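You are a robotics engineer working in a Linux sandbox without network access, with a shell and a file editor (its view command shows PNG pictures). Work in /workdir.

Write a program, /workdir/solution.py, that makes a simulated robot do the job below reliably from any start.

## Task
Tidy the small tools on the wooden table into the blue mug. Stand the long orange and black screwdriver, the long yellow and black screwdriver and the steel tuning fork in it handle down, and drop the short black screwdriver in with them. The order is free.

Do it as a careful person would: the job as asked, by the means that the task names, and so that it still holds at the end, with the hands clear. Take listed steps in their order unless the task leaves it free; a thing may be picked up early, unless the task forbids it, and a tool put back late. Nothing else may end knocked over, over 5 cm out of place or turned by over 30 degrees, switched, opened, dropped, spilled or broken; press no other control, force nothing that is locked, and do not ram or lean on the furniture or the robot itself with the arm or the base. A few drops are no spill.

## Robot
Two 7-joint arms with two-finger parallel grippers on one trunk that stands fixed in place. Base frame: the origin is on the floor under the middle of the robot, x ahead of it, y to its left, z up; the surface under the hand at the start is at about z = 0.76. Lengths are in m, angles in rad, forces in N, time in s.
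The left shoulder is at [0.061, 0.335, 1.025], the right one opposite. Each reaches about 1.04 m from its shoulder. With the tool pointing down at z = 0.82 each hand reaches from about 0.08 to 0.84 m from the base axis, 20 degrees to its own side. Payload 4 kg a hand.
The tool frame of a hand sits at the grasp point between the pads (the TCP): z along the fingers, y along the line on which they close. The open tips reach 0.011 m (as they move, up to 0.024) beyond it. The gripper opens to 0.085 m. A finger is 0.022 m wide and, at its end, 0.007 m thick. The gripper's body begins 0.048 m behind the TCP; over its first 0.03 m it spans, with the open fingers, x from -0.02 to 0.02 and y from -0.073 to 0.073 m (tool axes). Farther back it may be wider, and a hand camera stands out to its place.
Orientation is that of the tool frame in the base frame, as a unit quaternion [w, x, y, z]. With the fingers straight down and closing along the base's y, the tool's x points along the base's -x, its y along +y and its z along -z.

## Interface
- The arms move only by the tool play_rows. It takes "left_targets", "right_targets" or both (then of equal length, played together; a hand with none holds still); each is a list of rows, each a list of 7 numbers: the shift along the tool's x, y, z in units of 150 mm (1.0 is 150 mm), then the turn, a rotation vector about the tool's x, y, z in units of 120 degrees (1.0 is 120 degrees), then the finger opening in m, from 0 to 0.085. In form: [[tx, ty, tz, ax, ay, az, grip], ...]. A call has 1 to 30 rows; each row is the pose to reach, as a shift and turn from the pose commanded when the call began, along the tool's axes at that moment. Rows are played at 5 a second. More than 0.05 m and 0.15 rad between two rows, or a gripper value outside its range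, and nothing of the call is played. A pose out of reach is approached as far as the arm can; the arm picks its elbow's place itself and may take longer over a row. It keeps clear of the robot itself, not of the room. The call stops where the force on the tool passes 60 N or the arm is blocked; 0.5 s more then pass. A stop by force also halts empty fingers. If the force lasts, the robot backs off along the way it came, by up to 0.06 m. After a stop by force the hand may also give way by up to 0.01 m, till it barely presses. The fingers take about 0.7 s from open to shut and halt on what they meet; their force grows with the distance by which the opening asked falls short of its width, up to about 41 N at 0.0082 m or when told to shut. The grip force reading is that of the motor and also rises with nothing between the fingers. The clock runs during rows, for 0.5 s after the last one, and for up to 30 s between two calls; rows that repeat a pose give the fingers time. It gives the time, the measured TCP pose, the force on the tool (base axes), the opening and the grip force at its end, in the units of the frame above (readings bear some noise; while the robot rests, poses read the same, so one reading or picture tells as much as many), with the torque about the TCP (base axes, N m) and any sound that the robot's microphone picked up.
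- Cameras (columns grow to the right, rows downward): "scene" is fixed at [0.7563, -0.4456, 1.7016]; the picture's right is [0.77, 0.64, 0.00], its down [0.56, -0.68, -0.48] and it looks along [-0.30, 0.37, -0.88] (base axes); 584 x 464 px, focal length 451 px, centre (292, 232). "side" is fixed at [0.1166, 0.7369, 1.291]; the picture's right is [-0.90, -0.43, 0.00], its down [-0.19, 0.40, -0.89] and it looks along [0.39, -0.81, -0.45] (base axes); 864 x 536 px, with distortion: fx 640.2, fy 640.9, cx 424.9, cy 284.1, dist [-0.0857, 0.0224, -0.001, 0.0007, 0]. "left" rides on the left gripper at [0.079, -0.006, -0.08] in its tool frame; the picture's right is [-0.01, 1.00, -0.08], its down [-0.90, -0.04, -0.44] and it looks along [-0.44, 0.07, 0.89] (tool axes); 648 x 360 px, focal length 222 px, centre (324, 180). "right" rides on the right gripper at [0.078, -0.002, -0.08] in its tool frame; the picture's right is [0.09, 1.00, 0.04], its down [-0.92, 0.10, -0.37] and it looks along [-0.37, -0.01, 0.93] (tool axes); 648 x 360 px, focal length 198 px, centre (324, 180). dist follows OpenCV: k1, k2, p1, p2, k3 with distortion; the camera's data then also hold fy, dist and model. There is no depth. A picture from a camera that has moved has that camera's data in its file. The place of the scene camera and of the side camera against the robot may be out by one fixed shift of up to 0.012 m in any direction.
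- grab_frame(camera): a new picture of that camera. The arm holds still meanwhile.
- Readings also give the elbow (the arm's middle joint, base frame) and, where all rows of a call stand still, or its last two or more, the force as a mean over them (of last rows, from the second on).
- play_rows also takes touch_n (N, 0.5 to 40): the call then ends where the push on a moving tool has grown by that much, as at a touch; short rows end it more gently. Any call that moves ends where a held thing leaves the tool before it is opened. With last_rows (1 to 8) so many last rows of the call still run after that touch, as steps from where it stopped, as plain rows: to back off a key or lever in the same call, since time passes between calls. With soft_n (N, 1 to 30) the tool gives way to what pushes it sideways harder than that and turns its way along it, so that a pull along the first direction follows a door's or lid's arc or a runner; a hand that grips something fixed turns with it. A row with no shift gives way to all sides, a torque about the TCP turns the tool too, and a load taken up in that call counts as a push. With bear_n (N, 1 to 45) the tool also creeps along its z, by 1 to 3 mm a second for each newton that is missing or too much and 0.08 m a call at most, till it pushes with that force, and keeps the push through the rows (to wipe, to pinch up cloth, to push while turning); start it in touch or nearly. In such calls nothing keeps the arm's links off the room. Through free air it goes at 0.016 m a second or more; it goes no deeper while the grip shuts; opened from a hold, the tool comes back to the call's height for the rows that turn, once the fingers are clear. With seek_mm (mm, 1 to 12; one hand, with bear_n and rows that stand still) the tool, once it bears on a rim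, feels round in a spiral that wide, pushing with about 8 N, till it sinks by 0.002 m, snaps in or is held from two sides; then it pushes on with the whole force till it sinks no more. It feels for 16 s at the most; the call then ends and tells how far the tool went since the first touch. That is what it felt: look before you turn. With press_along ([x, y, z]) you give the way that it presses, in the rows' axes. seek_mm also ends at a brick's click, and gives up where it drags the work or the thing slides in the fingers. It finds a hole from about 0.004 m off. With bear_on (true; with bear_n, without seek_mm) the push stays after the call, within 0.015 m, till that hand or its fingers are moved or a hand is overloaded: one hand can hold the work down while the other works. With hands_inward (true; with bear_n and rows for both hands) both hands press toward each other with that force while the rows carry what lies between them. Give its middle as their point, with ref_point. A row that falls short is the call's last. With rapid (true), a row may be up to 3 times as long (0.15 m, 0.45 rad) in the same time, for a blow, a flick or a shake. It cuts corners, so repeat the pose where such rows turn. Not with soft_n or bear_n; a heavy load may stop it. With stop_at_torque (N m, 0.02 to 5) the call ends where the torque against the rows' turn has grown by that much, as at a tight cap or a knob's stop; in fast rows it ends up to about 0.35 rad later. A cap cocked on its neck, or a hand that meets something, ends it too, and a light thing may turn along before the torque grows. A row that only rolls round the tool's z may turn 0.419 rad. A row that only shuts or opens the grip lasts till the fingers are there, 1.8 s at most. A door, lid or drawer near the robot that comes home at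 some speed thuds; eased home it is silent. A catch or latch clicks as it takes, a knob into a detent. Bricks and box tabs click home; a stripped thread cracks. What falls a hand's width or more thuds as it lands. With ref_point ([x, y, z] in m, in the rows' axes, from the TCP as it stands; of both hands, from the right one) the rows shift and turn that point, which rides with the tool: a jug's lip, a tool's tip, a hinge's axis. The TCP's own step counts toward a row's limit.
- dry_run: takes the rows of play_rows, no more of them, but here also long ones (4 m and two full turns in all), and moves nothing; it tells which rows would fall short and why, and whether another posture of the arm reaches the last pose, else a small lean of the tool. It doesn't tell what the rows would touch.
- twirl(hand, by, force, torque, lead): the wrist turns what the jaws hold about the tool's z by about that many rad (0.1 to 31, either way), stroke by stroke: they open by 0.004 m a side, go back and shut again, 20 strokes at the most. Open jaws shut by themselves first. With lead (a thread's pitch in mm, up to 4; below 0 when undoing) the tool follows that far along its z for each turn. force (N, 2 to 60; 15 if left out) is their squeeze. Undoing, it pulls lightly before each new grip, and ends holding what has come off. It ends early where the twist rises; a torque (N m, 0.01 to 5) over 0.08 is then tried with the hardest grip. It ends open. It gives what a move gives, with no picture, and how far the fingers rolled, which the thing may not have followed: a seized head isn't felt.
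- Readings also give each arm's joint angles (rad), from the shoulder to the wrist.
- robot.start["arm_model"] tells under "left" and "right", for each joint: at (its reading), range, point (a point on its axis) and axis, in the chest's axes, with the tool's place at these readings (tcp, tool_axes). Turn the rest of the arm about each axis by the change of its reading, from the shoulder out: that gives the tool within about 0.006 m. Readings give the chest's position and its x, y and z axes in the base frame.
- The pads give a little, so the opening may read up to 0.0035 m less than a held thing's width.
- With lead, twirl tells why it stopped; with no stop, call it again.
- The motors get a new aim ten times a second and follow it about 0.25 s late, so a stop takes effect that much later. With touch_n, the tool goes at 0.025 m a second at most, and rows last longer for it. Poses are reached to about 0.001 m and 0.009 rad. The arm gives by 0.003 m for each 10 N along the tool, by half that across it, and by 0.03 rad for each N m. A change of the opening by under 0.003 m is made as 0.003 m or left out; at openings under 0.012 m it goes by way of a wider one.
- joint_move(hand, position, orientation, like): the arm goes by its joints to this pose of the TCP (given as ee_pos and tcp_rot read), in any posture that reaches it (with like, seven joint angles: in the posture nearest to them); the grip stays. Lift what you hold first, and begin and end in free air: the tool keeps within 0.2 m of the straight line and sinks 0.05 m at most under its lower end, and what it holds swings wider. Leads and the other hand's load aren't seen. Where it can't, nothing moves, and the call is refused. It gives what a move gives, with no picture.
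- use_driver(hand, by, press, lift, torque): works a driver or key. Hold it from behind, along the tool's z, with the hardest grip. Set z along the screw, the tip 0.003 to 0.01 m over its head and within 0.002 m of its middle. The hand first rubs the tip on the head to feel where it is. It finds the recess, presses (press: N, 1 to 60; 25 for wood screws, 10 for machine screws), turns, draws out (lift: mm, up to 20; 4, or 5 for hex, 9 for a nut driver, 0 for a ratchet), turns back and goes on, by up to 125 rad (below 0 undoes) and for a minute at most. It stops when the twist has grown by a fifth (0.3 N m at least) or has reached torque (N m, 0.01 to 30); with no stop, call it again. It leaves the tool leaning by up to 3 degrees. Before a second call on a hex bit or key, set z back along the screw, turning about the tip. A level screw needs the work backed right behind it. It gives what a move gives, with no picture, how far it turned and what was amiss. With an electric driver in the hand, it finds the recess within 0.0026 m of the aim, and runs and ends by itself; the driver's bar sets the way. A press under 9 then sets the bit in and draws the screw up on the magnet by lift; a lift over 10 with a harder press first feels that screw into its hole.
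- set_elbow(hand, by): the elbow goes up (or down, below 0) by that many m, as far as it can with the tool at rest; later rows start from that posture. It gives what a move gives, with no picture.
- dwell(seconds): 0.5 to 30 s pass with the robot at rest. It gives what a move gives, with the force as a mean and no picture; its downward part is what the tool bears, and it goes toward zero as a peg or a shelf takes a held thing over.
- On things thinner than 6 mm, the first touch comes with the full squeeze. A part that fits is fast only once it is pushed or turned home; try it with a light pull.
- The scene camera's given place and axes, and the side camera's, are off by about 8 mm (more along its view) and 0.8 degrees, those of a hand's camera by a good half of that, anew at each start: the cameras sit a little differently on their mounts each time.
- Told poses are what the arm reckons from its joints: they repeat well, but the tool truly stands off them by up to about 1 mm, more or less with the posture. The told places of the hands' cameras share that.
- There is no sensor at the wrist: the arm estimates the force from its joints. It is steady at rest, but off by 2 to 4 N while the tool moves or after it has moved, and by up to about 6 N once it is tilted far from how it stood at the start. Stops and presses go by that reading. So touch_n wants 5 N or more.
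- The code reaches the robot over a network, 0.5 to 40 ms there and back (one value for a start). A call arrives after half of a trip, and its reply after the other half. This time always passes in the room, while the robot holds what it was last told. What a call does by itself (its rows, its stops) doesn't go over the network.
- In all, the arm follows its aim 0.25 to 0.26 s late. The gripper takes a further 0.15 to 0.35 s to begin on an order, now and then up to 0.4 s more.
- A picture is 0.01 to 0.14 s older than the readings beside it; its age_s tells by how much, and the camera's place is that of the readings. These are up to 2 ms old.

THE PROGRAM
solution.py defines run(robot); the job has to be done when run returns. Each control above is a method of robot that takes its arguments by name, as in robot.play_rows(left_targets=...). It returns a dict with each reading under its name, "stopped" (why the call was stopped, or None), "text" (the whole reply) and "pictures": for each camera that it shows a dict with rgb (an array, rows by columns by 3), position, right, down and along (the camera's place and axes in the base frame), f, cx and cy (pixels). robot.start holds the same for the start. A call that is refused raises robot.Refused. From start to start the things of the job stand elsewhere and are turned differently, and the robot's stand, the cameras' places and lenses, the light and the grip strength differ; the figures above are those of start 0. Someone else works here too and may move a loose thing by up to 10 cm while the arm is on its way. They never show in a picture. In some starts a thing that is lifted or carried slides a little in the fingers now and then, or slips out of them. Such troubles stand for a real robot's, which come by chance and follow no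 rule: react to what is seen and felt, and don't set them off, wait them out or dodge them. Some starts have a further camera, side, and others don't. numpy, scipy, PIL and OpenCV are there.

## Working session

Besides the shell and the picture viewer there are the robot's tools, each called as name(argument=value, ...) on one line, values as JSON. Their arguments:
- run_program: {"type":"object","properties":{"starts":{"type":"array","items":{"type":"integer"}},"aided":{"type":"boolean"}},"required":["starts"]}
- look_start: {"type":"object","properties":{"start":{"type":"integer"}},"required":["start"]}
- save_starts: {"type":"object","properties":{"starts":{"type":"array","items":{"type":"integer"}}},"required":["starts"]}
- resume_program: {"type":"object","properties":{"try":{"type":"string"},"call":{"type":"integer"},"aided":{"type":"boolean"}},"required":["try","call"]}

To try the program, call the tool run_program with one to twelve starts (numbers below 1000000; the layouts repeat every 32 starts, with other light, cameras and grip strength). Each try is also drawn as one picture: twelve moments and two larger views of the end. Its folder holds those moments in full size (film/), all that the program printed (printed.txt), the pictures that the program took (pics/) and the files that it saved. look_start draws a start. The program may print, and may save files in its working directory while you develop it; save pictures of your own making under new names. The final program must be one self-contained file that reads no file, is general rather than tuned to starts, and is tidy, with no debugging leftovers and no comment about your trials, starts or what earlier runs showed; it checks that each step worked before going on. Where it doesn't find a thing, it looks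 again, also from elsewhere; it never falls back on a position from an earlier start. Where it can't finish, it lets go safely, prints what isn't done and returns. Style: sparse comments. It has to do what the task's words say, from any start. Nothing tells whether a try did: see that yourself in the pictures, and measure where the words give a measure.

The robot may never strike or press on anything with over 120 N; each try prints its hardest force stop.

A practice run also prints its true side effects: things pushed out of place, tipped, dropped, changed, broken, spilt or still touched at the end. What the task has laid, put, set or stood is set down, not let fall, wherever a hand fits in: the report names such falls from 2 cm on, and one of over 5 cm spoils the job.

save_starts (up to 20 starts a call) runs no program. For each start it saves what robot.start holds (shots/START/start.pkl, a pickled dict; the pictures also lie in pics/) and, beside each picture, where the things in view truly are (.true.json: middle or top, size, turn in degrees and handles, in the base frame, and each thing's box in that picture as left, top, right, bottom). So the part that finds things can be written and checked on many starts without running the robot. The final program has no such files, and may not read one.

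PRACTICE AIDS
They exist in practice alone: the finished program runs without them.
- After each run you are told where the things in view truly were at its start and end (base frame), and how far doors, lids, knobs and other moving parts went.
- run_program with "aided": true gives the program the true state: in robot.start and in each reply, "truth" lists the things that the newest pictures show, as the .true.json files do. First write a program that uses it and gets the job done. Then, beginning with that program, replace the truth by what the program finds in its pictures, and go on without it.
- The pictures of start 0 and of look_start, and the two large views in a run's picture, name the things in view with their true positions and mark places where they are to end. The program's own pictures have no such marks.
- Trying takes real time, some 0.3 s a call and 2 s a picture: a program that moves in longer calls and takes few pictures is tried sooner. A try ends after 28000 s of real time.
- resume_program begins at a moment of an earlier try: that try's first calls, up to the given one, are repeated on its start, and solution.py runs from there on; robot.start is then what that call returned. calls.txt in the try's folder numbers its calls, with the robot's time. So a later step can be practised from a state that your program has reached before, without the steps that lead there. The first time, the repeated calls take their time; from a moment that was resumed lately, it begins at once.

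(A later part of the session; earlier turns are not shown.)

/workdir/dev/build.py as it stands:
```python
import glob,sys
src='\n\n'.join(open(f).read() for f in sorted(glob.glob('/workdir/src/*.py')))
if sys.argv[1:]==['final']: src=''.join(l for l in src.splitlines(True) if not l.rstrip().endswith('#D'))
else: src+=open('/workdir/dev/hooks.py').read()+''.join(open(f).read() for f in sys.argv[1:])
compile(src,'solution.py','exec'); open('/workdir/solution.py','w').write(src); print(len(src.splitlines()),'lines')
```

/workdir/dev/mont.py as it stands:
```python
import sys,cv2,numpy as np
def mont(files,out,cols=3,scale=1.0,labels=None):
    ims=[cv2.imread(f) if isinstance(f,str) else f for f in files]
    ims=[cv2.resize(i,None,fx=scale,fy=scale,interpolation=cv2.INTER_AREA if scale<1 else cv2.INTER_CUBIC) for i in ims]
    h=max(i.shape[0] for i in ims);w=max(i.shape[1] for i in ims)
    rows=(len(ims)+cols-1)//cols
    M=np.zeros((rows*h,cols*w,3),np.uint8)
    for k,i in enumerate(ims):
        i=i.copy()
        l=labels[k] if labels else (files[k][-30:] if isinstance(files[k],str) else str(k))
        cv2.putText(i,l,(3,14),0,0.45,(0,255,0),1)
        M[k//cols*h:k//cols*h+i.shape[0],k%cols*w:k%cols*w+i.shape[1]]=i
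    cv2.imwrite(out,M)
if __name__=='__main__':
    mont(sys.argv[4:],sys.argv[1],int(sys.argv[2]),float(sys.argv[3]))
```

```bash
cd /workdir && cat src/60_plan.py
```

```text
# ---------------------------------------------------------------- choosing grasps and places

Grasp = namedtuple("Grasp", "hold gap width cost")
Option = namedtuple("Option", "cost hand grasp postures costs")
NO_WAY = 50


def make_grasp(shape, place, tilt, roll, up):
    """A pinch across the lying tool; the hand leans by tilt, and has its camera, toward the end that up names."""
    nearest = shape.balls[abs(shape.balls[:, 2] - place).argmin()]
    width = 2 * (abs(nearest[1]) + nearest[3])
    gap = width + (0.018 if abs(roll) < 15 else 0.008)
    R = turns(Z, rad(roll)) @ frame(-np.cos(rad(tilt)) * X - np.sin(rad(tilt)) * up * Z, up * Z)
    bite, lying = 0.007, shape.lying(0 * X, X, 0)
    hand = Pose(place * Z - R[:, 2] * (fingertip(width) - bite), R)
    corners = [(x, s * (g / 2 + 0.007), fingertip(g)) for g in (gap, width) for x in (-0.011, 0.011) for s in (1, -1)]
    back = max(0, 0.0004 - (lying @ hand)(np.array(corners))[:, 2].min()) / -(lying @ hand).z[2]
    if bite - back < (0 if shape is FORK else 0.0018):
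        return None
    cost = (tilt / 35) ** 2 + (roll / 20) ** 2 + (back / 0.005) ** 2 + 2 * (width < 0.01 and shape not in LONG)
    return Grasp(hand.shifted(-back * R[:, 2]).inverse(), gap, width, cost)


def grasps(shape, *choices):
    made = (make_grasp(shape, *choice) for choice in itertools.product(*choices))
    return sorted(filter(None, made), key=lambda grasp: grasp.cost)


def standing_grasps(shape):
    """Grasps that leave the end free that goes into the mug."""
    if shape is FORK:
        return grasps(shape, [0.11], (0, 10), [0], [1])
    if shape is STUBBY:
        return grasps(shape, [0.017], (6, 16, 26, 36), (0, -12, 12), [-1])
    return grasps(shape, [0.126], (0, 10, 20, 28), (0, -10, 10), [1])


def upper_grasps(shape):
    """Grasps on a tool that stands in the mug."""
    place, width = (0.115 if shape is FORK else 0.16), standing_grasps(shape)[0].width
    axes = (frame(-np.cos(tilt) * X - np.sin(tilt) * Z, Z) for tilt in rad([0, 15, 30]))
    return [Grasp(Pose(place * Z - 0.016 * R[:, 2], R).inverse(), width + 0.014, width, 0) for R in axes]


def moving_grasps(shape):
    if shape is FORK:
        return grasps(shape, (0.06, 0.085, 0.11, 0.015), (0, -10, 10), (0, -5, 5), (1, -1))
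    places = (0.02, 0.07) if shape is STUBBY else (0.045, 0.09, 0.122)
    return grasps(shape, places, range(-45, 46, 15), (0, -10, 10, -18, 18, -23, 23, -27, 27), (1, -1))


def squared(hold):
    """The same hold with the tool's x toward the hand, as the pads leave it."""
    return Pose(hold.p, frame(hold.z, -Z))


def pick_path(at):
    """The hand's way down to a pose at the table and up again."""
    near = at.shifted(0.012 * Z - 0.022 * at.z)
    return [at.shifted(0.045 * Z - 0.055 * at.z), near, at]


def aim_camera(mount, eye, target, right):
    return Pose(eye, frame(target - eye, right)) @ mount.inverse()


class Planner:
    def __init__(self, space):
        self.space, self.body = space, space.body
        self.rest, self.resting = {}, {}
        for hand, arm in self.body.arms.items():
            inward = heading(-0.8 * SIDE[hand])
            q = arm.postures(Pose(arm.shoulder + [0.24, 0.04 * SIDE[hand], 0.13], frame(0.35 * inward - Z, -inward)))
            self.rest[hand] = q[arm.forward(q)[2][:, 3, 2] > arm.forward(q)[2][:, 3, 2].max() - 0.015]
            centres, radii = arm.balls(self.rest[hand], hand_balls(OPEN))
            self.resting[hand] = np.c_[centres.mean(0), radii + 0.01]

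    def leeway(self, shape, seat):
        """The room that each tool in the mug leaves for this one to come down to the seat."""
        balls, room = shape.placed(seat), {}
        for tool, pose in self.space.standing.items():
            if tool is not shape:
                other = tool.placed(pose)[tool.balls[:, 2] > 0.06 * (tool is FORK)]
                gaps = cdist(balls[:, :2], other[:, :2]) - balls[:, 3:] - other[:, 3]
                room[tool] = gaps[balls[:, 2:3] < other[:, 2] + 0.04].min(initial=1.0)
        return room

    def seat(self, shape, way):
        """Where a tool is let go in the mug when the hands come along way: its own side, or the next with room."""
        floor = self.space.mug + Z * MUG_FLOOR

        def placed(turn):
            if shape is FORK:
                out = turns(Z, turn + rad(5)) @ way
                return Pose(floor + 0.017 * out, frame(Z + 0.14 * out, -way))
            if shape is STUBBY:
                return Pose(floor - 0.018 * turns(Z, turn) @ way + Z * 0.138, frame(-Z, -way))
            out = turns(Z, turn + rad(70)) @ way
            return Pose(floor + 0.015 * out, frame(Z + 0.04 * out, -way))

        def rating(turn):
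            return min([0, *self.leeway(shape, placed(turn)).values()]) - 0.0006 * abs(turn)

        reach = 60 if shape is STUBBY else 180
        return placed(max(rad(np.arange(-reach, reach + 1, 4)), key=rating))

    def leaning(self, pose, way):
        """A standing screwdriver with its top leant away from the hands, which opens a gap for the short one."""
        butt, across = pose(0.016 * Z), np.cross(Z, way)
        side = np.sign((butt - self.space.mug) @ across) * across
        collar = self.space.mug + Z * MUG_HEIGHT + 0.011 * way + 0.0165 * side
        return pose.turned(np.cross(pose.z, unit(collar - butt)), butt)

    def settled(self, shape, pose, way):
        """How a tool that has come down at the pose is best left for those that follow."""
        if shape not in LONG:
            return pose
        if any(tool in self.space.standing for tool in LONG if tool is not shape):
            return self.leaning(pose, way)
        return pose.shifted(0.004 * unit(level(pose.p - self.space.mug)))

    def mug_path(self, shape, hold, seat):
        """The hand's way from beside the mug, over its rim and down to the seat."""
        at = seat @ squared(hold).inverse()
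        over = at.shifted(Z * (self.space.mug[2] + MUG_HEIGHT + 0.04 - shape.placed(seat)[:, 2].min()))
        return [over.shifted(0.08 * unit(level(seat.R[:, 0]))), over, at]

    def picks(self, shape, pose, hand, grasp, brush=0):
        path = pick_path(pose @ grasp.hold.inverse())
        return self.space.chains(hand, path, hand_balls(grasp.gap) - brush, self.resting[OTHER[hand]], shape)

    def puts(self, shape, seat, hand, grasp, brush=0):
        path = self.mug_path(shape, grasp.hold, seat)
        path.append(path[-1].shifted(-0.08 * path[-1].z))
        return self.space.chains(hand, path, hand_balls(grasp.width) - brush, self.resting[OTHER[hand]], shape)

    def put_cost(self, shape, seat):
        """The least cost of bringing the tool to the seat in a plain grasp."""
        plain = [grasp for grasp in standing_grasps(shape) if abs(grasp.hold.R[1, 0]) < 0.01]
        return min(grasp.cost + self.puts(shape, seat, hand, grasp)[2].min(initial=NO_WAY)
                   for hand in HANDS for grasp in plain)

    def options(self, shape, pose, seats):
        """For each seat, the ways to take the tool from the pose and stand it there without changing the grip."""
        found = [[] for _ in seats]
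        for hand, grasp in itertools.product(HANDS, standing_grasps(shape)):
            postures, _, costs = self.picks(shape, pose, hand, grasp)
            for options, seat in zip(found, seats if len(postures) else []):
                later, _, later_costs = self.puts(shape, seat, hand, grasp)
                if len(later):
                    total = grasp.cost + costs + (later_costs + 0.5 * effort(postures[:, None], later)).min(1)
                    options.append(Option(total.min(), hand, grasp, postures, total))
        return [sorted(options, key=lambda option: option.cost) for options in found]

    def choose_way(self):
        """The side from which the hands can best bring all the tools to the mug."""
        ways = heading(rad(np.arange(-90, 91, 15)))
        total = np.zeros(len(ways))
        for shape, pose in self.space.lying.items():
            seats = [self.seat(shape, way) for way in ways]
            for k, options in enumerate(self.options(shape, pose, seats)):
                total[k] += min([4 + self.put_cost(shape, seats[k])] + [option.cost for option in options])
        note('ways', total)  #D
        return ways[total.argmin()]

    def regrips(self, shape, goal, way):
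        """Ways to take hold of a tool in the mug and bring it to the goal."""
        pose, found = self.space.standing[shape], []
        for hand, turn, grasp in itertools.product(HANDS, rad(range(-90, 91, 30)), upper_grasps(shape)):
            start, end = (Pose(at.p, frame(at.z, -turns(Z, angle) @ way)) @ grasp.hold.inverse()
                          for at, angle in ((pose, turn), (goal, turn * (shape is not FORK))))
            path = [start.shifted(-0.07 * start.z), start, end, end.shifted(-0.08 * end.z)]
            q, _, costs = self.space.chains(hand, path, hand_balls(grasp.gap) - BRUSH, self.resting[OTHER[hand]], shape)
            if len(q):
                costs = costs + 0.3 * abs(turn) + 3 * (shape is FORK) * (start.z @ pose.R[:, 1]) ** 2
                found.append(Option(costs.min(), hand, grasp, q, costs))
        return sorted(found, key=lambda option: option.cost)

    def takes(self, shape, brush=0):
        """Ways to take the tool only to lay it down elsewhere."""
        pose, found = self.space.lying[shape], []
        for hand in HANDS:
            tried = ((grasp, *self.picks(shape, pose, hand, grasp, brush)) for grasp in moving_grasps(shape))
            able = (Option(g.cost + costs.min(), hand, g, q, costs) for g, q, _, costs in tried if len(q))
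            found += itertools.islice(able, 16)
        return sorted(found, key=lambda option: option.cost)

    def landings(self, shape, hand, grasp, seat):
        """Free places on the table for the held tool, first those from which it can best go to the seat."""
        space, table, pose = self.space, self.space.table, self.body.pose(hand) @ grasp.hold
        places = [shape.lying(middle, way, table.z) for way in heading(rad(np.arange(0, 360, 30)))
                  for middle in plane((0.3, 0.8), (-0.3, 0.3), 0, 0.04).reshape(-1, 3)]
        points = np.array([place(shape.balls[::3, :3]) for place in places])
        room = np.minimum(space.gaps(points + 0.01 * Z, shape), table.inside(points) - 0.03).min(1)
        change = [norm(shape.middle(place) - shape.middle(pose)) + 0.05 * norm(place.z - pose.z) for place in places]
        rating = ramp(room, 0.09, 0.03) + 2 * np.array(change)
        found = []
        for k in [k for k in np.argsort(rating) if room[k] > 0.025][:200]:
            postures, _, costs = self.picks(shape, places[k], hand, grasp)
            if len(postures):
                onward = min([option.cost for option in self.options(shape, places[k], [seat])[0]], default=NO_WAY)
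                total = rating[k] + (costs + 0.5 * effort(self.body.joints(hand), postures)).min() + onward
                found.append((total, places[k], postures, costs))
            if sum(entry[0] < NO_WAY for entry in found) >= 10 or len(found) >= 40:
                break
        return [entry[1:] for entry in sorted(found, key=lambda entry: entry[0])]

    def lookouts(self, hand, mount, target, others, cost_of):
        """Postures from which the hand's camera sees the target, and their costs."""
        places = [(cost_of(way, rise, distance), target + distance * (np.cos(rise) * way + np.sin(rise) * Z))
                  for way in heading(rad(np.arange(0, 360, 15))) for rise in rad([22, 36, 50, 65])
                  for distance in (0.24, 0.3, 0.38)]
        postures, costs = [np.empty((0, 7))], [np.empty(0)]
        for cost, eye in sorted(places, key=lambda place: place[0]):
            if ball_gaps(np.linspace(eye, target + 0.1 * unit(eye - target), 8), others).min() < 0.025:
                continue
            for roll in rad([0, 90, -90]):
                right = rot(roll * unit(target - eye)) @ np.cross(target - eye, Z)
                q, _, strain = self.space.chains(hand, [aim_camera(mount, eye, target, right)],
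                                                 hand_balls(OPEN) + [0, 0, 0, 0.012], others)
                postures.append(q)
                costs.append(cost + strain + 0.2 * abs(roll))
            if sum(len(q) > 0 for q in postures) >= 10:
                break
        return np.vstack(postures), np.hstack(costs)
```

```bash
cd /workdir && sed -n 25,70p runs/026_start30/calls.txt | cut -c1-170; cat src/65_scout.py
```

```text
25 60.9 s grab_frame
26 62.0 s play_rows
27 64.5 s play_rows
28 64.6 s grab_frame
29 66.1 s play_rows
30 67.9 s play_rows
31 68.0 s grab_frame
32 68.1 s grab_frame
33 68.2 s grab_frame
34 72.3 s joint_move
35 74.5 s joint_move
36 76.5 s joint_move
37 78.0 s play_rows
38 81.7 s joint_move
39 85.3 s joint_move
40 88.9 s joint_move
41 89.8 s play_rows
42 89.8 s grab_frame
43 90.0 s grab_frame
44 91.7 s play_rows
45 91.7 s grab_frame
46 92.7 s play_rows
47 95.2 s play_rows
48 95.2 s grab_frame
49 97.0 s play_rows
50 98.1 s play_rows
51 99.8 s play_rows
52 99.8 s grab_frame
53 99.9 s grab_frame
54 100.1 s grab_frame
55 109.2 s joint_move
56 112.9 s joint_move
57 116.5 s joint_move
58 118.4 s play_rows
59 120.7 s joint_move
60 122.9 s joint_move
61 125.1 s joint_move
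62 126.1 s play_rows
63 126.1 s grab_frame
64 126.2 s grab_frame
65 127.9 s play_rows
66 127.9 s grab_frame
67 128.9 s play_rows
68 131.2 s play_rows
69 131.2 s grab_frame
70 133.0 s play_rows
# ---------------------------------------------------------------- looking

SURVEY = [((0.33, 0.22, 1.08), (0.37, 0.16), 25), ((0.42, 0.19, 1.11), (0.48, 0.32), 95),
          ((0.61, 0.2, 1.08), (0.63, 0.17), 170), ((0.53, 0.38, 1.06), (0.5, 0.08), 245),
          ((0.56, 0.2, 1.17), (0.4, 0.15), 185)]
SECOND_SURVEY = [((0.68, 0.3, 1.12), (0.7, 0.25), 170), ((0.5, 0.22, 1.12), (0.62, 0.1), 90),
                 ((0.4, 0.25, 1.14), (0.65, 0.1), 10)]
CAMERAS = (*HANDS, "scene")
SURE, LIKELY = 0.6, 0.45


def misfit(shape, space, views):
    """A penalty for poses in which a tool hovers in the mug, or goes through it or through another handle."""
    mug, others, hidden = space.mug, space.things(shape), space.screen(shape)
    handles = others[others[:, 3] > 0.012]
    cap = np.vstack([0.011 * heading(rad(np.arange(0, 360, 45))) + 0.004 * Z, 0.002 * Z])

    def penalty(p, R):
        centres = p[:, None] + shape.balls[:, :3] @ R.transpose(0, 2, 1) - mug
        through = (norm(centres[..., :2], axis=2) + shape.balls[:, 3] - MUG_BORE) * (centres[..., 2] < MUG_HEIGHT)
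        foot = np.minimum(p[:, 2], p[:, 2] + shape.length * R[:, 2, 2]) - mug[2] - MUG_FLOOR
        total = 20 * np.maximum(0, np.maximum(through.max(1), -foot) - 0.001)
        total += 0.5 * ramp(ball_gaps(mug + centres[:, 4], handles) - shape.balls[4, 3], -0.01, -0.02)
        if shape is not STUBBY:
            return total + 4 * abs(foot)
        # Little but the short one's butt shows, so that has to be black in every picture.
        spots = (p[:, None] + cap @ R.transpose(0, 2, 1)).reshape(-1, 3)
        bright = [(v.at(v.clear, spots) - v.at(v.kinds, spots)[:, BLACK]) * ~hidden(v.pose.p, spots) for v in views]
        return total + 0.5 * np.max(bright, 0).reshape(len(p), -1).mean(1) ** 2
    return penalty


def apart(shape, a, b):
    return norm(shape.placed(a) - shape.placed(b), axis=1).max()


class Scout:
    """Finds the things, and keeps the space up to date."""

    def __init__(self, body):
        self.body, self.last_seen, self.confirmed = body, {}, set()
        views = [body.view(camera, body.state["pictures"][camera]) for camera in CAMERAS]
        self.mounts = {hand: body.pose(hand).inverse() @ view.told for hand, view in zip(HANDS, views)}
        for stations in SURVEY, SECOND_SURVEY:
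            views += self.survey(stations)
            body.tune_cameras(views)
            table = Table(views)
            mug = find_mug(views, table)
            if mug and mug.quality > SURE:
                break
        else:
            raise Setback("the mug was not found")
        place = level(mug.pose.p) + Z * table.z
        space = self.space = Space(body, table, place, find_handle(views, place))
        for shape in TOOLS:
            found = self.find_lying(shape, views)
            if found and found.quality > SURE:
                space.lying[shape] = found.pose
        space.clutter = Clutter(views, table, place, space.things())
        self.planner = Planner(space)

    def survey(self, stations):
        body, views = self.body, []
        for eye, target, yaw in stations:
            paths = {}
            for hand, side in SIDE.items():
                pose = aim_camera(self.mounts[hand], np.multiply(eye, [1, side, 1]),
                                  np.array([target[0], side * target[1], 0.76]), heading(rad(90 + side * yaw)))
                paths[hand] = body.pose(hand).steps_to(pose, 0.04, 0.13)
            rows = max(map(len, paths.values()))
            if body.play({hand: (path + path[-1:] * rows)[:rows + 1] for hand, path in paths.items()}):
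                break
            views += self.look(*(HANDS if views else CAMERAS))
        return views

    def look(self, *cameras):
        return [self.body.view(camera) for camera in cameras or CAMERAS]

    def rest(self, hand):
        body, postures = self.body, self.planner.rest[hand]
        if effort(body.joints(hand), postures).min() > 0.1:
            self.space.travel(hand, postures, body.arms[hand].strain(postures))
        if body.width(hand) < 0.07 and hand not in self.space.held:
            body.grip(hand, OPEN)

    def watch(self, hand, target, cost_of, others=None):
        """Brings a free hand's camera to bear on the target; tells whether it could."""
        if hand in self.space.held:
            return False
        others = self.body.balls(OTHER[hand]) if others is None else others
        try:
            self.space.travel(hand, *self.planner.lookouts(hand, self.mounts[hand], target, others, cost_of))
        except Setback:
            note('NO LOOKOUT', hand, target); dump('lookout', self)  #D
            return False
        if self.body.width(hand) < 0.07:
            self.body.grip(hand, OPEN)
        return True

    def search(self, shape, near, find):
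        """Looks from where the hands are, then round the place near, then all over the table."""
        table = self.space.table
        spots = plane((0.45, 0.8), (-0.36, 0.4), table.z, 0.24).reshape(-1, 3)
        targets = [level(near) + Z * table.z] * 3 + sorted(spots, key=lambda spot: norm(spot - near))
        views = self.look()
        for turn in range(len(targets) + 3):
            found = find(views[-6:])
            likely = found is not None and found.quality > SURE - 0.03
            if found: check('search', self, shape, found, views[-6:], found.pose)  #D
            if likely and found.seen > 0.5:
                return found.pose, views[-6:]
            if not targets:
                break
            target = shape.middle(found.pose) if likely else targets.pop(0)
            for hand in HANDS[::1 if target[1] > 0 else -1]:
                if OTHER[hand] not in self.space.held:
                    self.rest(OTHER[hand])
                if self.watch(hand, target, lambda way, rise, distance:
                              20 * abs(distance - 0.3) - 3 * rise - 0.7 * way @ heading(np.pi + 2.2 * turn)):
                    views += self.look(hand, "scene")
                    break
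        raise Setback(f"the {shape.name} was not found")

    def find_lying(self, shape, views, hint=None):
        return find_tool(shape, views, self.space.table, self.space.mug, self.space.things(shape), hint)

    def fit_standing(self, shape, views, guess, width):
        lengthwise = 0.006 if shape is STUBBY else 0.002
        spread = width * np.array([0.002, 0.002, lengthwise, 0.03, 0.03, 0.15 * (shape is FORK)])
        return fit(shape, views, guess, spread, 0.02 if shape is STUBBY else 0.1, self.space.screen(shape),
                   misfit(shape, self.space, views), 250)

    def find_standing(self, shape, views):
        middle, sign = self.space.mug + Z * MUG_HEIGHT / 2, -1 if shape is STUBBY else 1
        guesses = [Pose(middle + Z * 0.01 * (shape is STUBBY) - 0.045 * axis, frame(axis, way))
                   for way in heading(rad(np.arange(0, 360, 45))) for axis in [sign * unit(Z + 0.35 * way)]]
        return best_of(self.fit_standing(shape, views, guess, 3.5) for guess in guesses)

    def seek(self, shape):
        """Finds a tool again, on the table or in the mug."""
        space = self.space
        near = self.last_seen.get(shape, space.mug - 0.15 * X)

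        def find(views):
            inside = self.find_standing(shape, views) if norm(level(near - space.mug)) < 0.12 else None
            return best_of([self.find_lying(shape, views, near), inside])

        pose, views = self.search(shape, near, find)
        (space.standing if abs(pose.z[2]) > 0.5 else space.lying)[shape] = pose
        self.confirmed.add(shape)
        space.clutter.carve(views, space.things())

    def read_lying(self, shape, views, earlier=()):
        """Checks that the tool still lies where it did, and gives its pose."""
        space, guess = self.space, self.space.lying[shape]
        found = fit_lying(shape, views, guess, space.screen(shape))
        check('lying', self, shape, found, views, guess)  #D
        least, most = (0.38, 0.014) if earlier else (0.5, 0.02)
        if found.quality < least or apart(shape, found.pose, guess) > most:
            self.last_seen[shape] = shape.middle(space.lying.pop(shape))
            raise Setback(f"the {shape.name} is not where it was")
        if earlier:
            found = fit_lying(shape, [*earlier, *views], guess, space.screen(shape))
        space.lying[shape] = found.pose
        return found.pose

    def read_hold(self, hand, views):
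        """Measures how the tool sits in the fingers."""
        (shape, hold), at = self.space.held[hand], self.body.pose(hand)
        pinch = at(0.017 * Z)

        def fitted(guess, width):
            spread = width * np.array([0.002, 0.0005, 0.005, 0.005, 0.07, 0])
            return fit(shape, views, guess, spread, guess.inverse()(pinch)[2], self.space.screen(shape), None, 250)

        found = fitted(at @ hold, 1)
        if found.quality < SURE:
            swings = np.outer(rad(range(-45, 46, 15)), at.R[:, 1])
            swung = best_of(fitted((at @ hold).turned(swing, pinch), 2) for swing in swings)
            found = swung if evidence(swung) > max(evidence(found), 0.1) + 0.1 else found
        check('held', self, shape, found, views, at @ hold)  #D
        if found.quality > LIKELY:
            self.space.held[hand] = shape, at.inverse() @ found.pose

    def read_mug(self, views):
        """Checks that the mug still stands where it did."""
        space = self.space
        found = fit_mug(views, space.mug, space.screen(MUG))
        check('mug', self, MUG, found, views, STILL.shifted(space.mug))  #D
        if found.seen > 0.1 and (found.quality < LIKELY or norm(found.pose.p - space.mug) > 0.008):
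            pose, views = self.search(MUG, space.mug, lambda views: find_mug(views, space.table))
            shift = level(pose.p - space.mug)
            space.mug = space.mug + shift
            space.standing = {shape: pose.shifted(shift) for shape, pose in space.standing.items()}
            if norm(shift) > 0.008:
                space.handle = find_handle(views, space.mug)
            raise Setback("the mug is not where it was")
        space.mug = space.mug + level(found.pose.p - space.mug) * ramp(found.seen, 0.1, 0.8)

    def read_contents(self, views):
        """Measures how each tool stands in the mug; one that is missing there has to be sought."""
        space = self.space
        for shape, pose in reversed(list(space.standing.items())):
            found = self.fit_standing(shape, views, pose, 1)
            if found.quality < SURE:
                wider = self.fit_standing(shape, views, pose, 3.5)
                if wider.quality < 0.5:
                    wider = best_of([wider, self.find_standing(shape, views)])
                found = wider if evidence(wider) > max(evidence(found), 0.07) + 0.08 else found
            check('standing', self, shape, found, views, pose)  #D
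            if evidence(found) > 0.08:
                space.standing[shape] = found.pose
                self.confirmed.add(shape)
            elif shape not in {STUBBY, *self.confirmed} or evidence(found) < -0.05:
                self.last_seen[shape] = space.standing.pop(shape).p
                raise Setback(f"the {shape.name} is not where it was put")
```

```bash
cd /workdir && cat src/50_body.py; cat dev/hooks.py; cat dev/load.py; python3 dev/build.py
```

```text
# ---------------------------------------------------------------- moving


class Body:
    """The robot's readings and plain moves."""

    def __init__(self, robot):
        self.robot, self.state = robot, robot.start
        chest = Pose(np.array(self.state["chest position"]), rot(rotvec(np.array(self.state["chest axes"]).T)))
        self.arms = {hand: Arm(self.state["arm_model"][hand], chest) for hand in HANDS}
        self.gap = dict.fromkeys(HANDS, OPEN)
        self.offsets, self.woods = {}, {}

    def pose(self, hand):
        axes = Rotation.from_quat(np.roll(self.state[hand + "_tcp_rot"], -1)).as_matrix()
        return Pose(np.array(self.state[hand + "_ee_pos"], float), axes)

    def joints(self, hand):
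        return np.array(self.state[hand + "_joint angles"], float)

    def width(self, hand):
        return float(np.clip(self.state[hand + "_width"], 0, OPEN))

    def balls(self, hand):
        shape = hand_balls(self.width(hand))
        centres, radii = self.arms[hand].balls(self.joints(hand)[None], shape)
        return np.c_[np.vstack([self.pose(hand)(shape[:, :3]), centres[0, -ARM_BALLS:]]), radii]

    def view(self, camera, picture=None):
        picture = picture or self.robot.grab_frame(camera=camera)["pictures"][camera]
        view = View(camera, picture, np.vstack([self.balls(hand) for hand in HANDS]), self.offsets.get(camera, STILL))
        if self.woods:
            view.sort_colours(self.woods[camera])
        return view

    def tune_cameras(self, views):
        """Learns from the pictures how each camera sits and how it shows the wood."""
        self.offsets = calibrate(views)
        for camera in self.offsets:
            self.woods[camera] = np.median(np.vstack([v.wood_samples() for v in views if v.camera == camera]), 0)
        for view in views:
            view.correct(self.offsets[view.camera])
            view.sort_colours(self.woods[view.camera])

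    def play(self, paths, **options):
        """Takes each hand through its poses; gives the reason if the robot stopped short."""
        for first in range(0, min(map(len, paths.values())), 30):
            rows = {}
            for hand, path in paths.items():
                steps = (self.pose(hand).inverse() @ pose for pose in path[first:first + 30])
                rows[hand + "_targets"] = [np.r_[p / 0.15, rotvec(R) / rad(120), self.gap[hand]].tolist()
                                           for p, R in steps]
            self.state = self.robot.play_rows(**rows, **options)
            if self.state["stopped"]:
                return self.state["stopped"]
        return None

    def move(self, hand, *poses, step=0.02):
        legs = zip((self.pose(hand), *poses), poses)
        stopped = self.play({hand: [pose for a, b in legs for pose in a.steps_to(b, step, min(0.1, 5 * step))]})
        if stopped or norm(self.pose(hand).p - poses[-1].p) > 0.008:
            raise Setback(stopped or "the arm fell short")

    def feel(self, hand, pose, force=5, step=0.004):
        """Moves gently toward the pose; tells whether something was met on the way."""
        return bool(self.play({hand: self.pose(hand).steps_to(pose, step, 0.03)}, touch_n=force))

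    def grip(self, hand, gap):
        self.gap[hand] = float(np.clip(gap, 0, OPEN))
        self.play({hand: [self.pose(hand)] * 2})

    def joint_move(self, hand, q):
        p, R = self.arms[hand].pose(q)
        try:
            self.state = self.robot.joint_move(hand=hand, position=p.tolist(), like=q.tolist(),
                                               orientation=np.roll(Rotation.from_matrix(R).as_quat(), 1).tolist())
        except self.robot.Refused:
            start = self.joints(hand)
            way = np.linspace(start, q, 2 + int(abs(q - start).sum() / 0.1))[1:]
            self.move(hand, *map(self.arms[hand].pose, way), step=0.04)
        if self.state["stopped"]:
            raise Setback(self.state["stopped"])


LEVERS = np.array([0.8, 0.8, 0.55, 0.55, 0.3, 0.35, 0.15])
BRUSH = np.array([0, 0, 0, 0.003])
PACE = np.array([1, 1, 1, 1, 0.6, 0.6, 0.35])


def effort(a, b):
    return norm((a - b) * PACE, axis=-1)


class Space:
    """Where everything is, and which ways the arms can take among it."""

    def __init__(self, body, table, mug, handle):
        self.body, self.table, self.mug, self.handle = body, table, mug, handle
        self.lying, self.standing, self.held, self.clutter = {}, {}, {}, None
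        self.trunk = np.array([(-0.05, 0, z, 0.04) for z in np.arange(0.75, 1.8, 0.05)]
                              + [(*arm.shoulder[:2], z, 0.06) for arm in body.arms.values() for z in (0.8, 0.87, 0.94)])

    def things(self, skip=None):
        tools = [shape.placed(pose) for shape, pose in {**self.lying, **self.standing}.items() if shape is not skip]
        return np.vstack([handle_balls(self.mug, self.handle), *tools])

    def screen(self, shape):
        """What may hide the shape from a camera."""
        held = [tool.placed(self.body.pose(hand) @ hold)
                for hand, (tool, hold) in self.held.items() if tool is not shape]
        return screen(None if shape is MUG else self.mug, np.vstack([self.things(shape), *held]))

    def gaps(self, points, skip=None):
        """The distance from each point to the nearest thing other than the table top and the robot."""
        flat, off = points @ self.table.axes, points - self.mug
        out, over = norm(off[..., :2], axis=-1) - MUG_RADIUS, off[..., 2] - MUG_HEIGHT
        return np.min([self.table.high[0] - flat[..., 0], flat[..., 1] - self.table.low[1] + 0.35,
                       np.where((out > 0) & (over > 0), np.hypot(out, over), np.maximum(out, over)),
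                       ball_gaps(points, self.things(skip)), self.clutter.gaps(points)], 0)

    def hand_room(self, poses, shape, skip=None):
        """The least room round the hand alone at these poses; its pads may touch the table."""
        centres = np.array([pose(shape[:, :3]) for pose in poses])
        above = centres[:, PAD_BALLS:, 2] - self.table.z - shape[PAD_BALLS:, 3]
        return min(above.min(), (self.gaps(centres, skip) - shape[:, 3]).min())

    def room(self, hand, q, shape, others, skip=None):
        """The least room round the whole arm in each posture; others: the balls of the other arm."""
        centres, radii = self.body.arms[hand].balls(q, shape)
        gaps = np.minimum(self.gaps(centres, skip), centres[..., 2] - self.table.z + 0.03 * (radii < 0.009))
        gaps = np.minimum(gaps, ball_gaps(centres, others) - 0.02) - radii
        gaps[:, -ARM_BALLS:] -= 0.02
        trunk = ball_gaps(centres[:, :-4], self.trunk) - radii[:-4] - 0.02
        own = norm(centres[:, :-ARM_BALLS, None] - centres[:, None, -6:], axis=3) - radii[:-ARM_BALLS, None] - 0.08
        return np.min([gaps.min(1), trunk.min(1), own.min((1, 2)), 0.3 + centres[..., 0].min(1)], 0)

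    def chains(self, hand, poses, shape, others, skip=None):
        """Postures from which the hand can go straight through the poses: first and last postures, and a cost."""
        arm, nothing = self.body.arms[hand], (np.empty((0, 7)), np.empty((0, 7)), np.empty(0))
        path = [poses[0]] + [pose for a, b in zip(poses, poses[1:]) for pose in a.steps_to(b, 0.02, 0.1)]
        if not all(map(arm.within_reach, poses)) or self.hand_room(path, shape, skip) < 0:
            return nothing
        first = q = arm.postures(path[0])
        cost = np.zeros(len(q))
        for pose in path[:-1:2] + path[-1:]:
            if not len(q):
                return nothing
            q, fine = arm.follow(q, pose)
            room = self.room(hand, q, shape, others, skip)
            cost = np.maximum(cost, arm.strain(q) + 2 * ramp(room, 0.015, 0) ** 2)
            first, q, cost = (a[fine & (room >= 0)] for a in (first, q, cost))
        return first, q, cost

    def load(self, hand):
        return [shape.placed(hold) for shape, hold in [self.held[hand]]] if hand in self.held else []

    def can_slide(self, hand, pose):
        """Whether the hand and its load can go straight to a pose nearby."""
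        body = self.body
        shape, q = np.vstack([hand_balls(body.width(hand)), *self.load(hand)]) - BRUSH, body.joints(hand)[None]
        for step in body.pose(hand).steps_to(pose, 0.01, 0.05):
            q = body.arms[hand].follow(q, step)[0]
            if min(body.arms[hand].slack(q).min(), self.hand_room([step], shape)) < 0:
                return False
        return body.arms[hand].within_reach(pose)

    def low_routes(self, hand, goal):
        """Routes that keep the load low, first those from which it would fall most harmlessly."""
        arm, start, (shape, hold) = self.body.arms[hand], self.body.joints(hand), self.held[hand]
        ends = [arm.pose(q)(shape.middle(hold)) for q in (start, goal)]

        def arc(bulge, count):
            return np.linspace(*ends, count) + np.outer(np.sin(np.linspace(0, np.pi, count)), bulge)

        def risk(bulge):
            places = arc(bulge, 12)
            below = level(places) + Z * (self.table.z + 0.01)
            hazard = (ramp(self.gaps(below), 0.1, 0) + ramp(norm(below - self.mug, axis=1), 0.15, 0.05)
                      + (norm(self.table.inward(below, 0.25), axis=1) / 0.15) ** 2)
            return ((0.5 + hazard) * (places[:, 2] - self.table.z)).mean() + 0.15 * norm(bulge)

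        count = 3 + int(abs((goal - start) * PACE).max() / 0.45)
        sideways = np.linspace(-0.14, 0.14, 5)
        for bulge in sorted(itertools.product(sideways, sideways, (0.01, 0.06, 0.12)), key=risk):
            q = arm.steer(np.linspace(start, goal, count), shape.middle(hold), arc(bulge, count))
            if arm.slack(q[1:]).min() > 0.1:
                yield list(q)

    def route(self, hand, goal, detours):
        """Postures that lead to the goal clear of everything; a load stays low and over the table."""
        arm, start, others = self.body.arms[hand], self.body.joints(hand), self.body.balls(OTHER[hand])
        shape = np.vstack([hand_balls(self.body.width(hand)), *self.load(hand)])

        def room(q):
            p, R = arm.forward(q)[:2]
            spots = p[:, None] + shape[:, :3] @ R.transpose(0, 2, 1)
            least = np.minimum(self.room(hand, q, shape, others), (spots[..., 2] - shape[:, 3]).min(1) - self.table.z)
            if hand in self.held:
                load = p + R @ self.held[hand][0].middle(self.held[hand][1])
                least = np.min([least, 0.4 * self.table.inside(load), self.table.z + 0.36 - load[:, 2]], 0)
            return least, spots[:, ::6]

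        at_ends, end_spots = room(np.array([start, goal]))

        def free(q):
            least, spots = room(q)
            away = norm(spots[:, None] - end_spots, axis=3).max(2)
            return least > np.minimum(0.025, (at_ends - 0.002 + 0.12 * away).min(1))

        def joined(a, b):
            q = np.linspace(a, b, 3 + int(norm((b - a) * LEVERS) / 0.012))
            return free(q[2::5]).all() and free(q).all()

        def shortened(path):
            if len(path) < 3:
                return path
            last = next((k for k in range(len(path) - 1, 1, -1) if joined(path[0], path[k])), 1)
            return path[:1] + shortened(path[last:])

        for path in itertools.chain(self.low_routes(hand, goal) if hand in self.held else [], [[start, goal]]):
            if free(np.array(path)).all() and all(map(joined, path, path[1:])):
                if hand in self.held: note('  route', len(path), [((arm.pose(q)(self.held[hand][0].middle(self.held[hand][1])) - Z * self.table.z) * 100).round().astype(int).tolist() for q in path])  #D
                return path[1:]
        if not detours:
            return None
        note('  DETOUR', hand, hand in self.held)  #D
        trees = [[start]], [[goal]]
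        for width in np.repeat([0.15, 0.3, 0.5, 0.8], 2):
            vias = start + (goal - start) * RNG.uniform(size=(60, 1)) + width * RNG.normal(size=(60, 7)) / PACE
            vias = np.clip(vias, arm.low + 0.12, arm.high - 0.12)
            vias = vias[free(vias)]
            for via in vias[np.argsort(effort(start, vias) + effort(vias, goal))][:30]:
                nearest = [min(tree, key=lambda path: effort(path[-1], via)) for tree in trees]
                links = [joined(path[-1], via) for path in nearest]
                if all(links):
                    return shortened(nearest[0] + [via] + nearest[1][::-1])[1:]
                if any(links):
                    trees[links.index(True)].append(nearest[links.index(True)] + [via])
        return None

    def travel(self, hand, goals, costs):
        """Takes the arm to the handiest of the goal postures."""
        body = self.body
        for _ in range(3):
            order = np.argsort(costs + 0.5 * effort(body.joints(hand), goals))[:7:3]
            routes = (self.route(hand, goal, detours) for detours in (False, True) for goal in goals[order])
            path = next(filter(None, routes), None)
            if path is None:
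                break
            steps = [q for a, b in zip([body.joints(hand), *path], path)
                     for q in np.linspace(a, b, 2 + int(abs((b - a) * PACE).max() / 0.55))[1:]]
            for q in steps:
                body.joint_move(hand, q)
                if effort(body.joints(hand), q) > 0.15:
                    break
            if q is steps[-1]:
                return
        raise Setback("no clear way for the arm")

import pickle, time, io, traceback
np.set_printoptions(precision=4, suppress=True, linewidth=250, legacy='1.25')
TN = {'orange screwdriver': 'cross screwdriver', 'yellow screwdriver': 'flat screwdriver', 'short screwdriver': 'stubby screwdriver', 'tuning fork': 'tuning fork', 'mug': 'mug'}
DEV = dict(truth={}, t=0, calls=0, n=0, log=None)
class Spy:
    def __init__(s, r):
        s.r, s.start, s.Refused = r, r.start, r.Refused; s.see(r.start)
    def see(s, o):
        t = o.get('truth') or []
        for x in (t['things'] if isinstance(t, dict) else t): DEV['truth'][x['name']] = x
        DEV['t'] = o.get('t', DEV['t'])
        for c, p in (o.get('pictures') or {}).items(): DEV.setdefault('ids', {})[id(p['rgb'])] = f"{DEV['calls']:03d}_{c}"
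    def __getattr__(s, name):
        def call(**kw):
            DEV['calls'] += 1
            try: o = getattr(s.r, name)(**kw)
            except s.Refused as e:
                note('REFUSED', name, str(e)[:150]); raise
            s.see(o)
            if o.get('stopped') and 'as much as was asked' not in o['stopped']: note('STOPPED', name, o['stopped'][:70], [(o[h + '_width'], o[h + '_finger_force'], o[h + '_ee_pos']) for h in HANDS])
            for l in o.get('text', '').split('\n'):
                if 'sound' in l.lower() or 'heard' in l.lower(): note('SOUND', l[:150])
            return o
        return call
def note(*a):
    if DEV['log'] is None: print(*a)
    else: print(f"[{DEV['calls']} {DEV['t']:.0f}s]", *a, file=DEV['log'], flush=True)
def true_mug():
    t = DEV['truth']['mug']; c = np.array(t['centre']) - 0.0178 * heading(rad(t['yaw'])); c[2] = t['foot_top_z'][0]; return c
def check(tag, job, shape, found, views, guess):
    out = [tag, shape.name[:6], 'q %.2f seen %.2f' % (found.quality, found.seen), 'd', (guess.inverse()(found.pose.p) * 1000).round().astype(int), np.degrees(rotvec(guess.R.T @ found.pose.R)).round().astype(int)]
    t = DEV['truth'].get(TN[shape.name])
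    if t:
        if shape is MUG: out += ['ERR', ((found.pose.p - true_mug()) * 1000).round(1)]
        elif shape is FORK: out += ['ERR', ((shape.middle(found.pose) - t['centre']) * 1000).round(1)]
        elif 'handles' in t: out += ['H', (found.pose.inverse()(np.array(t['handles'][0])) * 1000).round().astype(int)]
    if tag == 'standing': out += ['AT', ((found.pose(np.outer([.016, .09], Z)) - job.space.mug) @ frame(Z, DEV['job'].way) * 1000).round().astype(int).tolist()]
    DEV['n'] += 1; note(f"#{DEV['n']}", *out)
    if DEV['log']:
        with open('checks.pkl', 'ab') as f:
            pickle.dump(dict(n=DEV['n'], tag=tag, shape=shape.name, guess=tuple(guess), found=(tuple(found.pose), found.quality, found.seen), mug=job.space.mug, truth=dict(DEV['truth']),
                views=[v.ident for v in views], standing={s.name: tuple(p) for s, p in job.space.standing.items()}, hands={h: tuple(job.body.pose(h)) for h in HANDS}), f)
def report(job):
    T = DEV['truth']
    if 'mug' not in T: return
    m, R = true_mug(), frame(Z, job.way); out = ['  TRUE mug', ((m - DEV.setdefault('m0', m)) * 1000).round(), T['mug']['tilt']]
    f = lambda p: ((np.array(p) - m) @ R * 1000).round().astype(int)
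    for k, t in T.items():
        if k in TN.values() and k != 'mug' and norm(level(t['centre'] - m)) < 0.07:
            out += ['|', k[:4], *([f(t['handles'][0])] if 'handles' in t else []), f(t['centre']), t['tilt']]
    note(*out)
def dump(tag, job):
    job = DEV['job'] = job if hasattr(job, 'way') else DEV['job']
    s = job.space
    d = dict(tag=tag, state={k: v for k, v in job.body.state.items() if k != 'pictures'}, start={k: v for k, v in job.body.robot.start.items() if k != 'pictures'}, offsets={k: tuple(v) for k, v in job.body.offsets.items()}, woods=job.body.woods,
             mounts={k: tuple(v) for k, v in job.scout.mounts.items()}, table=s.table.__dict__, mug=s.mug, handle=s.handle, way=job.way, gap=dict(job.body.gap), calls=DEV['calls'],
             lying={k.name: tuple(v) for k, v in s.lying.items()}, standing={k.name: tuple(v) for k, v in s.standing.items()}, held={h: (k.name, tuple(v)) for h, (k, v) in s.held.items()},
             solid=np.packbits(s.clutter.room == 0, axis=2), corner=s.clutter.cells[0, 0, 0], truth=dict(DEV['truth']))
    if DEV['log']:
        with open('states.pkl', 'ab') as f: pickle.dump(d, f)
    if tag == 'survey': note('survey: table', round(s.table.z, 4), 'way', np.degrees(bearing(job.way)).round(), 'mug', s.mug)
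_init = View.__init__
def _spy_init(self, camera, picture, balls, offset):
    _init(self, camera, picture, balls, offset); self.ident = DEV.get('ids', {}).get(id(picture['rgb']))
    if DEV['log']:
        with open('views.pkl', 'ab') as f: pickle.dump((self.ident, camera, {k: v for k, v in picture.items() if k != 'rgb'}, cv2.imencode('.png', picture['rgb'])[1], balls), f)
View.__init__ = _spy_init
_run = run
def run(robot):
    DEV['log'] = open('log.txt', 'w')
    try: _run(Spy(robot))
    except Exception: note(traceback.format_exc()); print(traceback.format_exc()[-100:])
    if 'job' in DEV: dump('end', DEV['job'])
    import resource; note('end', resource.getrusage(0).ru_maxrss >> 10, 'MB', round(time.process_time()), 'cpu')
import glob,pickle,sys,time
def source(upto='99'):
    return '\n\n'.join(open(f).read() for f in sorted(glob.glob('/workdir/src/*.py')) if f.split('/')[-1][:2]<=upto)
for _f in sorted(glob.glob('/workdir/src/*.py')): exec(compile(open(_f).read(),_f,'exec'),globals())
np.set_printoptions(precision=3,suppress=True,linewidth=200)
sys.path.insert(0,'/workdir/dev')
from mont import mont
def chest_of(st): return Pose(np.array(st['chest position']),rot(rotvec(np.array(st['chest axes']).T)))
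RUNS=(1,2,3,5,6,7,9,12,13,14,16,19)
def qmat(q): return Rotation.from_quat(np.roll(q,-1)).as_matrix()
def survey_views(n):
    import os
    d=f'/workdir/runs/016_start{n}'
    st=pickle.load(open(d+'/start.pkl','rb')); S=pickle.load(open(d+'/shots.pkl','rb'))
    arms={h:Arm(st['arm_model'][h],chest_of(st)) for h in HANDS}; q={h:np.array([st[h+'_joint angles']]) for h in HANDS}
    s=None
    def balls():
        b=[arms[h].balls(q[h],hand_balls(.085)) for h in HANDS]
        if s:
            for x,h in zip(b,HANDS): x[0][0][:-ARM_BALLS]=Pose(*s['pose'][h])(hand_balls(.085)[:,:3])
        return np.vstack([np.c_[x[0][0],x[1]] for x in b]),STILL
    V=[View(c,p,*balls()) for c,p in st['pictures'].items() if c!='side']
    for s in S:
        for h in HANDS:
            for P in arms[h].pose(q[h][0]).steps_to(Pose(*s['pose'][h]),.03,.1): q[h]=arms[h].follow(q[h],P)[0]
        if s['cam']!='side': V.append(View(s['cam'],s['pic'],*balls()))
    f=f'/tmp/cal{n}.pkl'
    if not os.path.exists(f): pickle.dump({k:tuple(v) for k,v in calibrate(V).items()},open(f,'wb'))
    cal=pickle.load(open(f,'rb'))
    for v in V: v.correct(Pose(*cal[v.camera]))
    wood={c:np.median(np.vstack([v.wood_samples() for v in V if v.camera==c]),0) for c in cal}
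    for v in V: v.sort_colours(wood[v.camera])
    return V,S[-1]['truth'],st
TN=dict(orange='cross screwdriver',yellow='flat screwdriver',short='stubby screwdriver',fork='tuning fork')
def true_line(T,k):
    t=T[TN[k]]; a=heading(rad(t['yaw'])); return np.array(t['centre'])-a*t['size'][0]/2,a
def true_mug(T):
    t=T['mug']; c=np.array(t['centre'])-0.019*heading(rad(t['yaw'])); c[2]=t['foot_top_z'][0]; return c

PAL=np.array([[60,90,60],[255,0,255],[110,110,110],[0,100,255],[0,255,255],[255,60,0]],np.float32)
def showk(k): return np.clip(k@PAL,0,255).astype(np.uint8)

def draw(v,items,centre,half=60,zoom=3):
    c=v.project(centre[None])[0]; o=c-half
    im=cv2.warpAffine((255*(v.rgb[...,::-1]/255.)**.65).astype(np.uint8),np.array([[zoom,0,-o[0]*zoom],[0,zoom,-o[1]*zoom]],float),(int(2*half*zoom),)*2,flags=cv2.INTER_CUBIC)
    for sh,P,col in items:
        pts=P(sh.outline(P.inverse()(v.pose.p))[0])
        for u in (v.project(pts)-o)*zoom:
            if abs(u).max()<5000: cv2.circle(im,(int(round(u[0])),int(round(u[1]))),1,col,-1)
    return im
np.set_printoptions(legacy='1.25')

def note(*a): print(*a)
def check(*a): pass
def report(*a): pass
def dump(*a): pass
def unpickle_all(p):
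    out=[]
    try:
        with open(p,'rb') as f:
            while True: out.append(pickle.load(f))
    except (EOFError,FileNotFoundError): return out
SH={s.name:s for s in (*TOOLS,MUG)}
TRUE={'orange screwdriver': 'cross screwdriver', 'yellow screwdriver': 'flat screwdriver', 'short screwdriver': 'stubby screwdriver', 'tuning fork': 'tuning fork', 'mug': 'mug'}
class Run:
    def __init__(s,name):
        s.d='/workdir/runs/'+name
        s.raw={v[0]:v for v in unpickle_all(s.d+'/views.pkl')}; s.states=unpickle_all(s.d+'/states.pkl'); s.checks={c['n']:c for c in unpickle_all(s.d+'/checks.pkl')}
    def view(s,ident):
        _,cam,meta,png,balls=s.raw[ident]; st=s.states[0]
        v=View(cam,dict(meta,rgb=cv2.imdecode(png,1)),balls,Pose(*st['offsets'][cam])); v.sort_colours(st['woods'][cam]); v.ident=ident; return v
    def survey(s): return [s.view(i) for i in s.raw if int(i.split('_')[0])<=s.states[0]['calls']]
    def views(s,n): return [s.view(i) for i in s.checks[n]['views']]
    def job(s,k=0):
        st=s.states[k]
        class R: start=st['start']
        j=Job.__new__(Job); b=j.body=Body(R); sc=j.scout=Scout.__new__(Scout); sc.body=b; sc.last_seen={}; sc.confirmed=set(TOOLS); j.steps,j.setbacks,j.straightened=Counter(),Counter(),Counter(); b.state=st['state']; b.offsets={k:Pose(*v) for k,v in st['offsets'].items()}; b.woods=st['woods']; b.gap=st['gap']
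        sc.mounts={k:Pose(*v) for k,v in st['mounts'].items()}
        t=Table.__new__(Table); t.__dict__.update(st['table']); sp=j.space=Space(b,t,st['mug'],st['handle'])
        sp.lying={SH[k]:Pose(*v) for k,v in st['lying'].items()}; sp.standing={SH[k]:Pose(*v) for k,v in st['standing'].items()}; sp.held={h:(SH[k],Pose(*v)) for h,(k,v) in st['held'].items()}
        c=sp.clutter=Clutter.__new__(Clutter); c.room=ndimage.distance_transform_edt(~np.unpackbits(st['solid'],axis=2)[...,:45].astype(bool),.01); c.cells=st['corner'][None,None,None]
        sc.space=sp; sc.planner=j.planner=Planner(sp); j.way=st['way']; return j
    def show(s,ns,half=None,zoom=None,cols=6,out='/tmp/m.png'):
        ims=[]
        for n in ns:
            c=s.checks[n]; sh=SH[c['shape']]; P=Pose(*c['found'][0])
            for v in s.views(n):
                h=half or max(20,.62*max(sh.length,.13)*v.f[0]/norm(v.pose.p-sh.middle(P)))
                im=cv2.resize(draw(v,[(sh,P,(0,255,0))],sh.middle(P),h,130/h),(260,260))
                cv2.putText(im,f"#{n} {v.ident} {c['found'][1]:.2f}",(2,12),0,.45,(0,255,255)); ims.append(im)
        grid(ims,cols,out)
def grid(ims,cols,out='/tmp/m.png'):
    cols=min(cols,len(ims)); H=max(i.shape[0] for i in ims); W=max(i.shape[1] for i in ims); o=np.zeros((H*-(-len(ims)//cols),W*cols,3),np.uint8)
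    for k,i in enumerate(ims): o[k//cols*H:,k%cols*W:][:i.shape[0],:i.shape[1]]=i
    cv2.imwrite(out,o)
1840 lines
```

run_program(starts=[30], aided=true)

```text
start 30: the program ran to its end; ended at 467 s after 285 calls; force stops 0; side effects: none; picture: runs/027_start30/film.png
truly, at the start (base frame, m): cross screwdriver middle [0.751, 0.247, 0.778], turned 19.0 degrees; mug middle [0.787, 0.105, 0.81], turned 64.0 degrees; flat screwdriver middle [0.871, -0.197, 0.778], turned 72.0 degrees; tuning fork middle [0.673, -0.013, 0.766], turned 77.0 degrees; stubby screwdriver middle [0.34, -0.128, 0.779], turned -92.0 degrees; kitchen scale tare button middle [0.493, -0.268, 0.782], slid to -0.0 (shut 0.0, open 0.002); kitchen scale middle [0.582, -0.218, 0.772], turned -93.0 degrees; trumpet middle [0.477, 0.632, 0.821], turned -100.0 degrees; trumpet third valve middle [0.531, 0.618, 0.786], slid to -0.0 (shut 0.0, open 0.015); trumpet second valve middle [0.535, 0.643, 0.786], slid to -0.0 (shut 0.0, open 0.015)
truly, at the end (base frame, m): cross screwdriver middle [0.772, 0.11, 0.871], turned 67.0 degrees; mug middle [0.784, 0.102, 0.81], turned 54.0 degrees; flat screwdriver middle [0.796, 0.076, 0.876], turned 14.0 degrees; tuning fork middle [0.799, 0.096, 0.83], turned 20.0 degrees; stubby screwdriver middle [0.751, 0.078, 0.83], turned 167.0 degrees; trumpet middle [0.477, 0.632, 0.821], turned -100.0 degrees; kitchen scale tare button middle [0.493, -0.268, 0.782], slid to -0.0 (shut 0.0, open 0.002)
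truly, parts that move: kitchen scale tare button slides from 0 (shut) to 2 (open) mm: -0 at the start, -0 to -0 on the way, -0 at the end; trumpet third valve slides from 0 (shut) to 15 (open) mm: -0 at the start, -0 to -0 on the way, -0 at the end; trumpet second valve slides from 0 (shut) to 15 (open) mm: -0 at the start, -0 to -0 on the way, -0 at the end; trumpet case lid turns from 0 (shut) to 92 (open) degrees: -0 at the start, -0 to -0 on the way, -0 at the end
```

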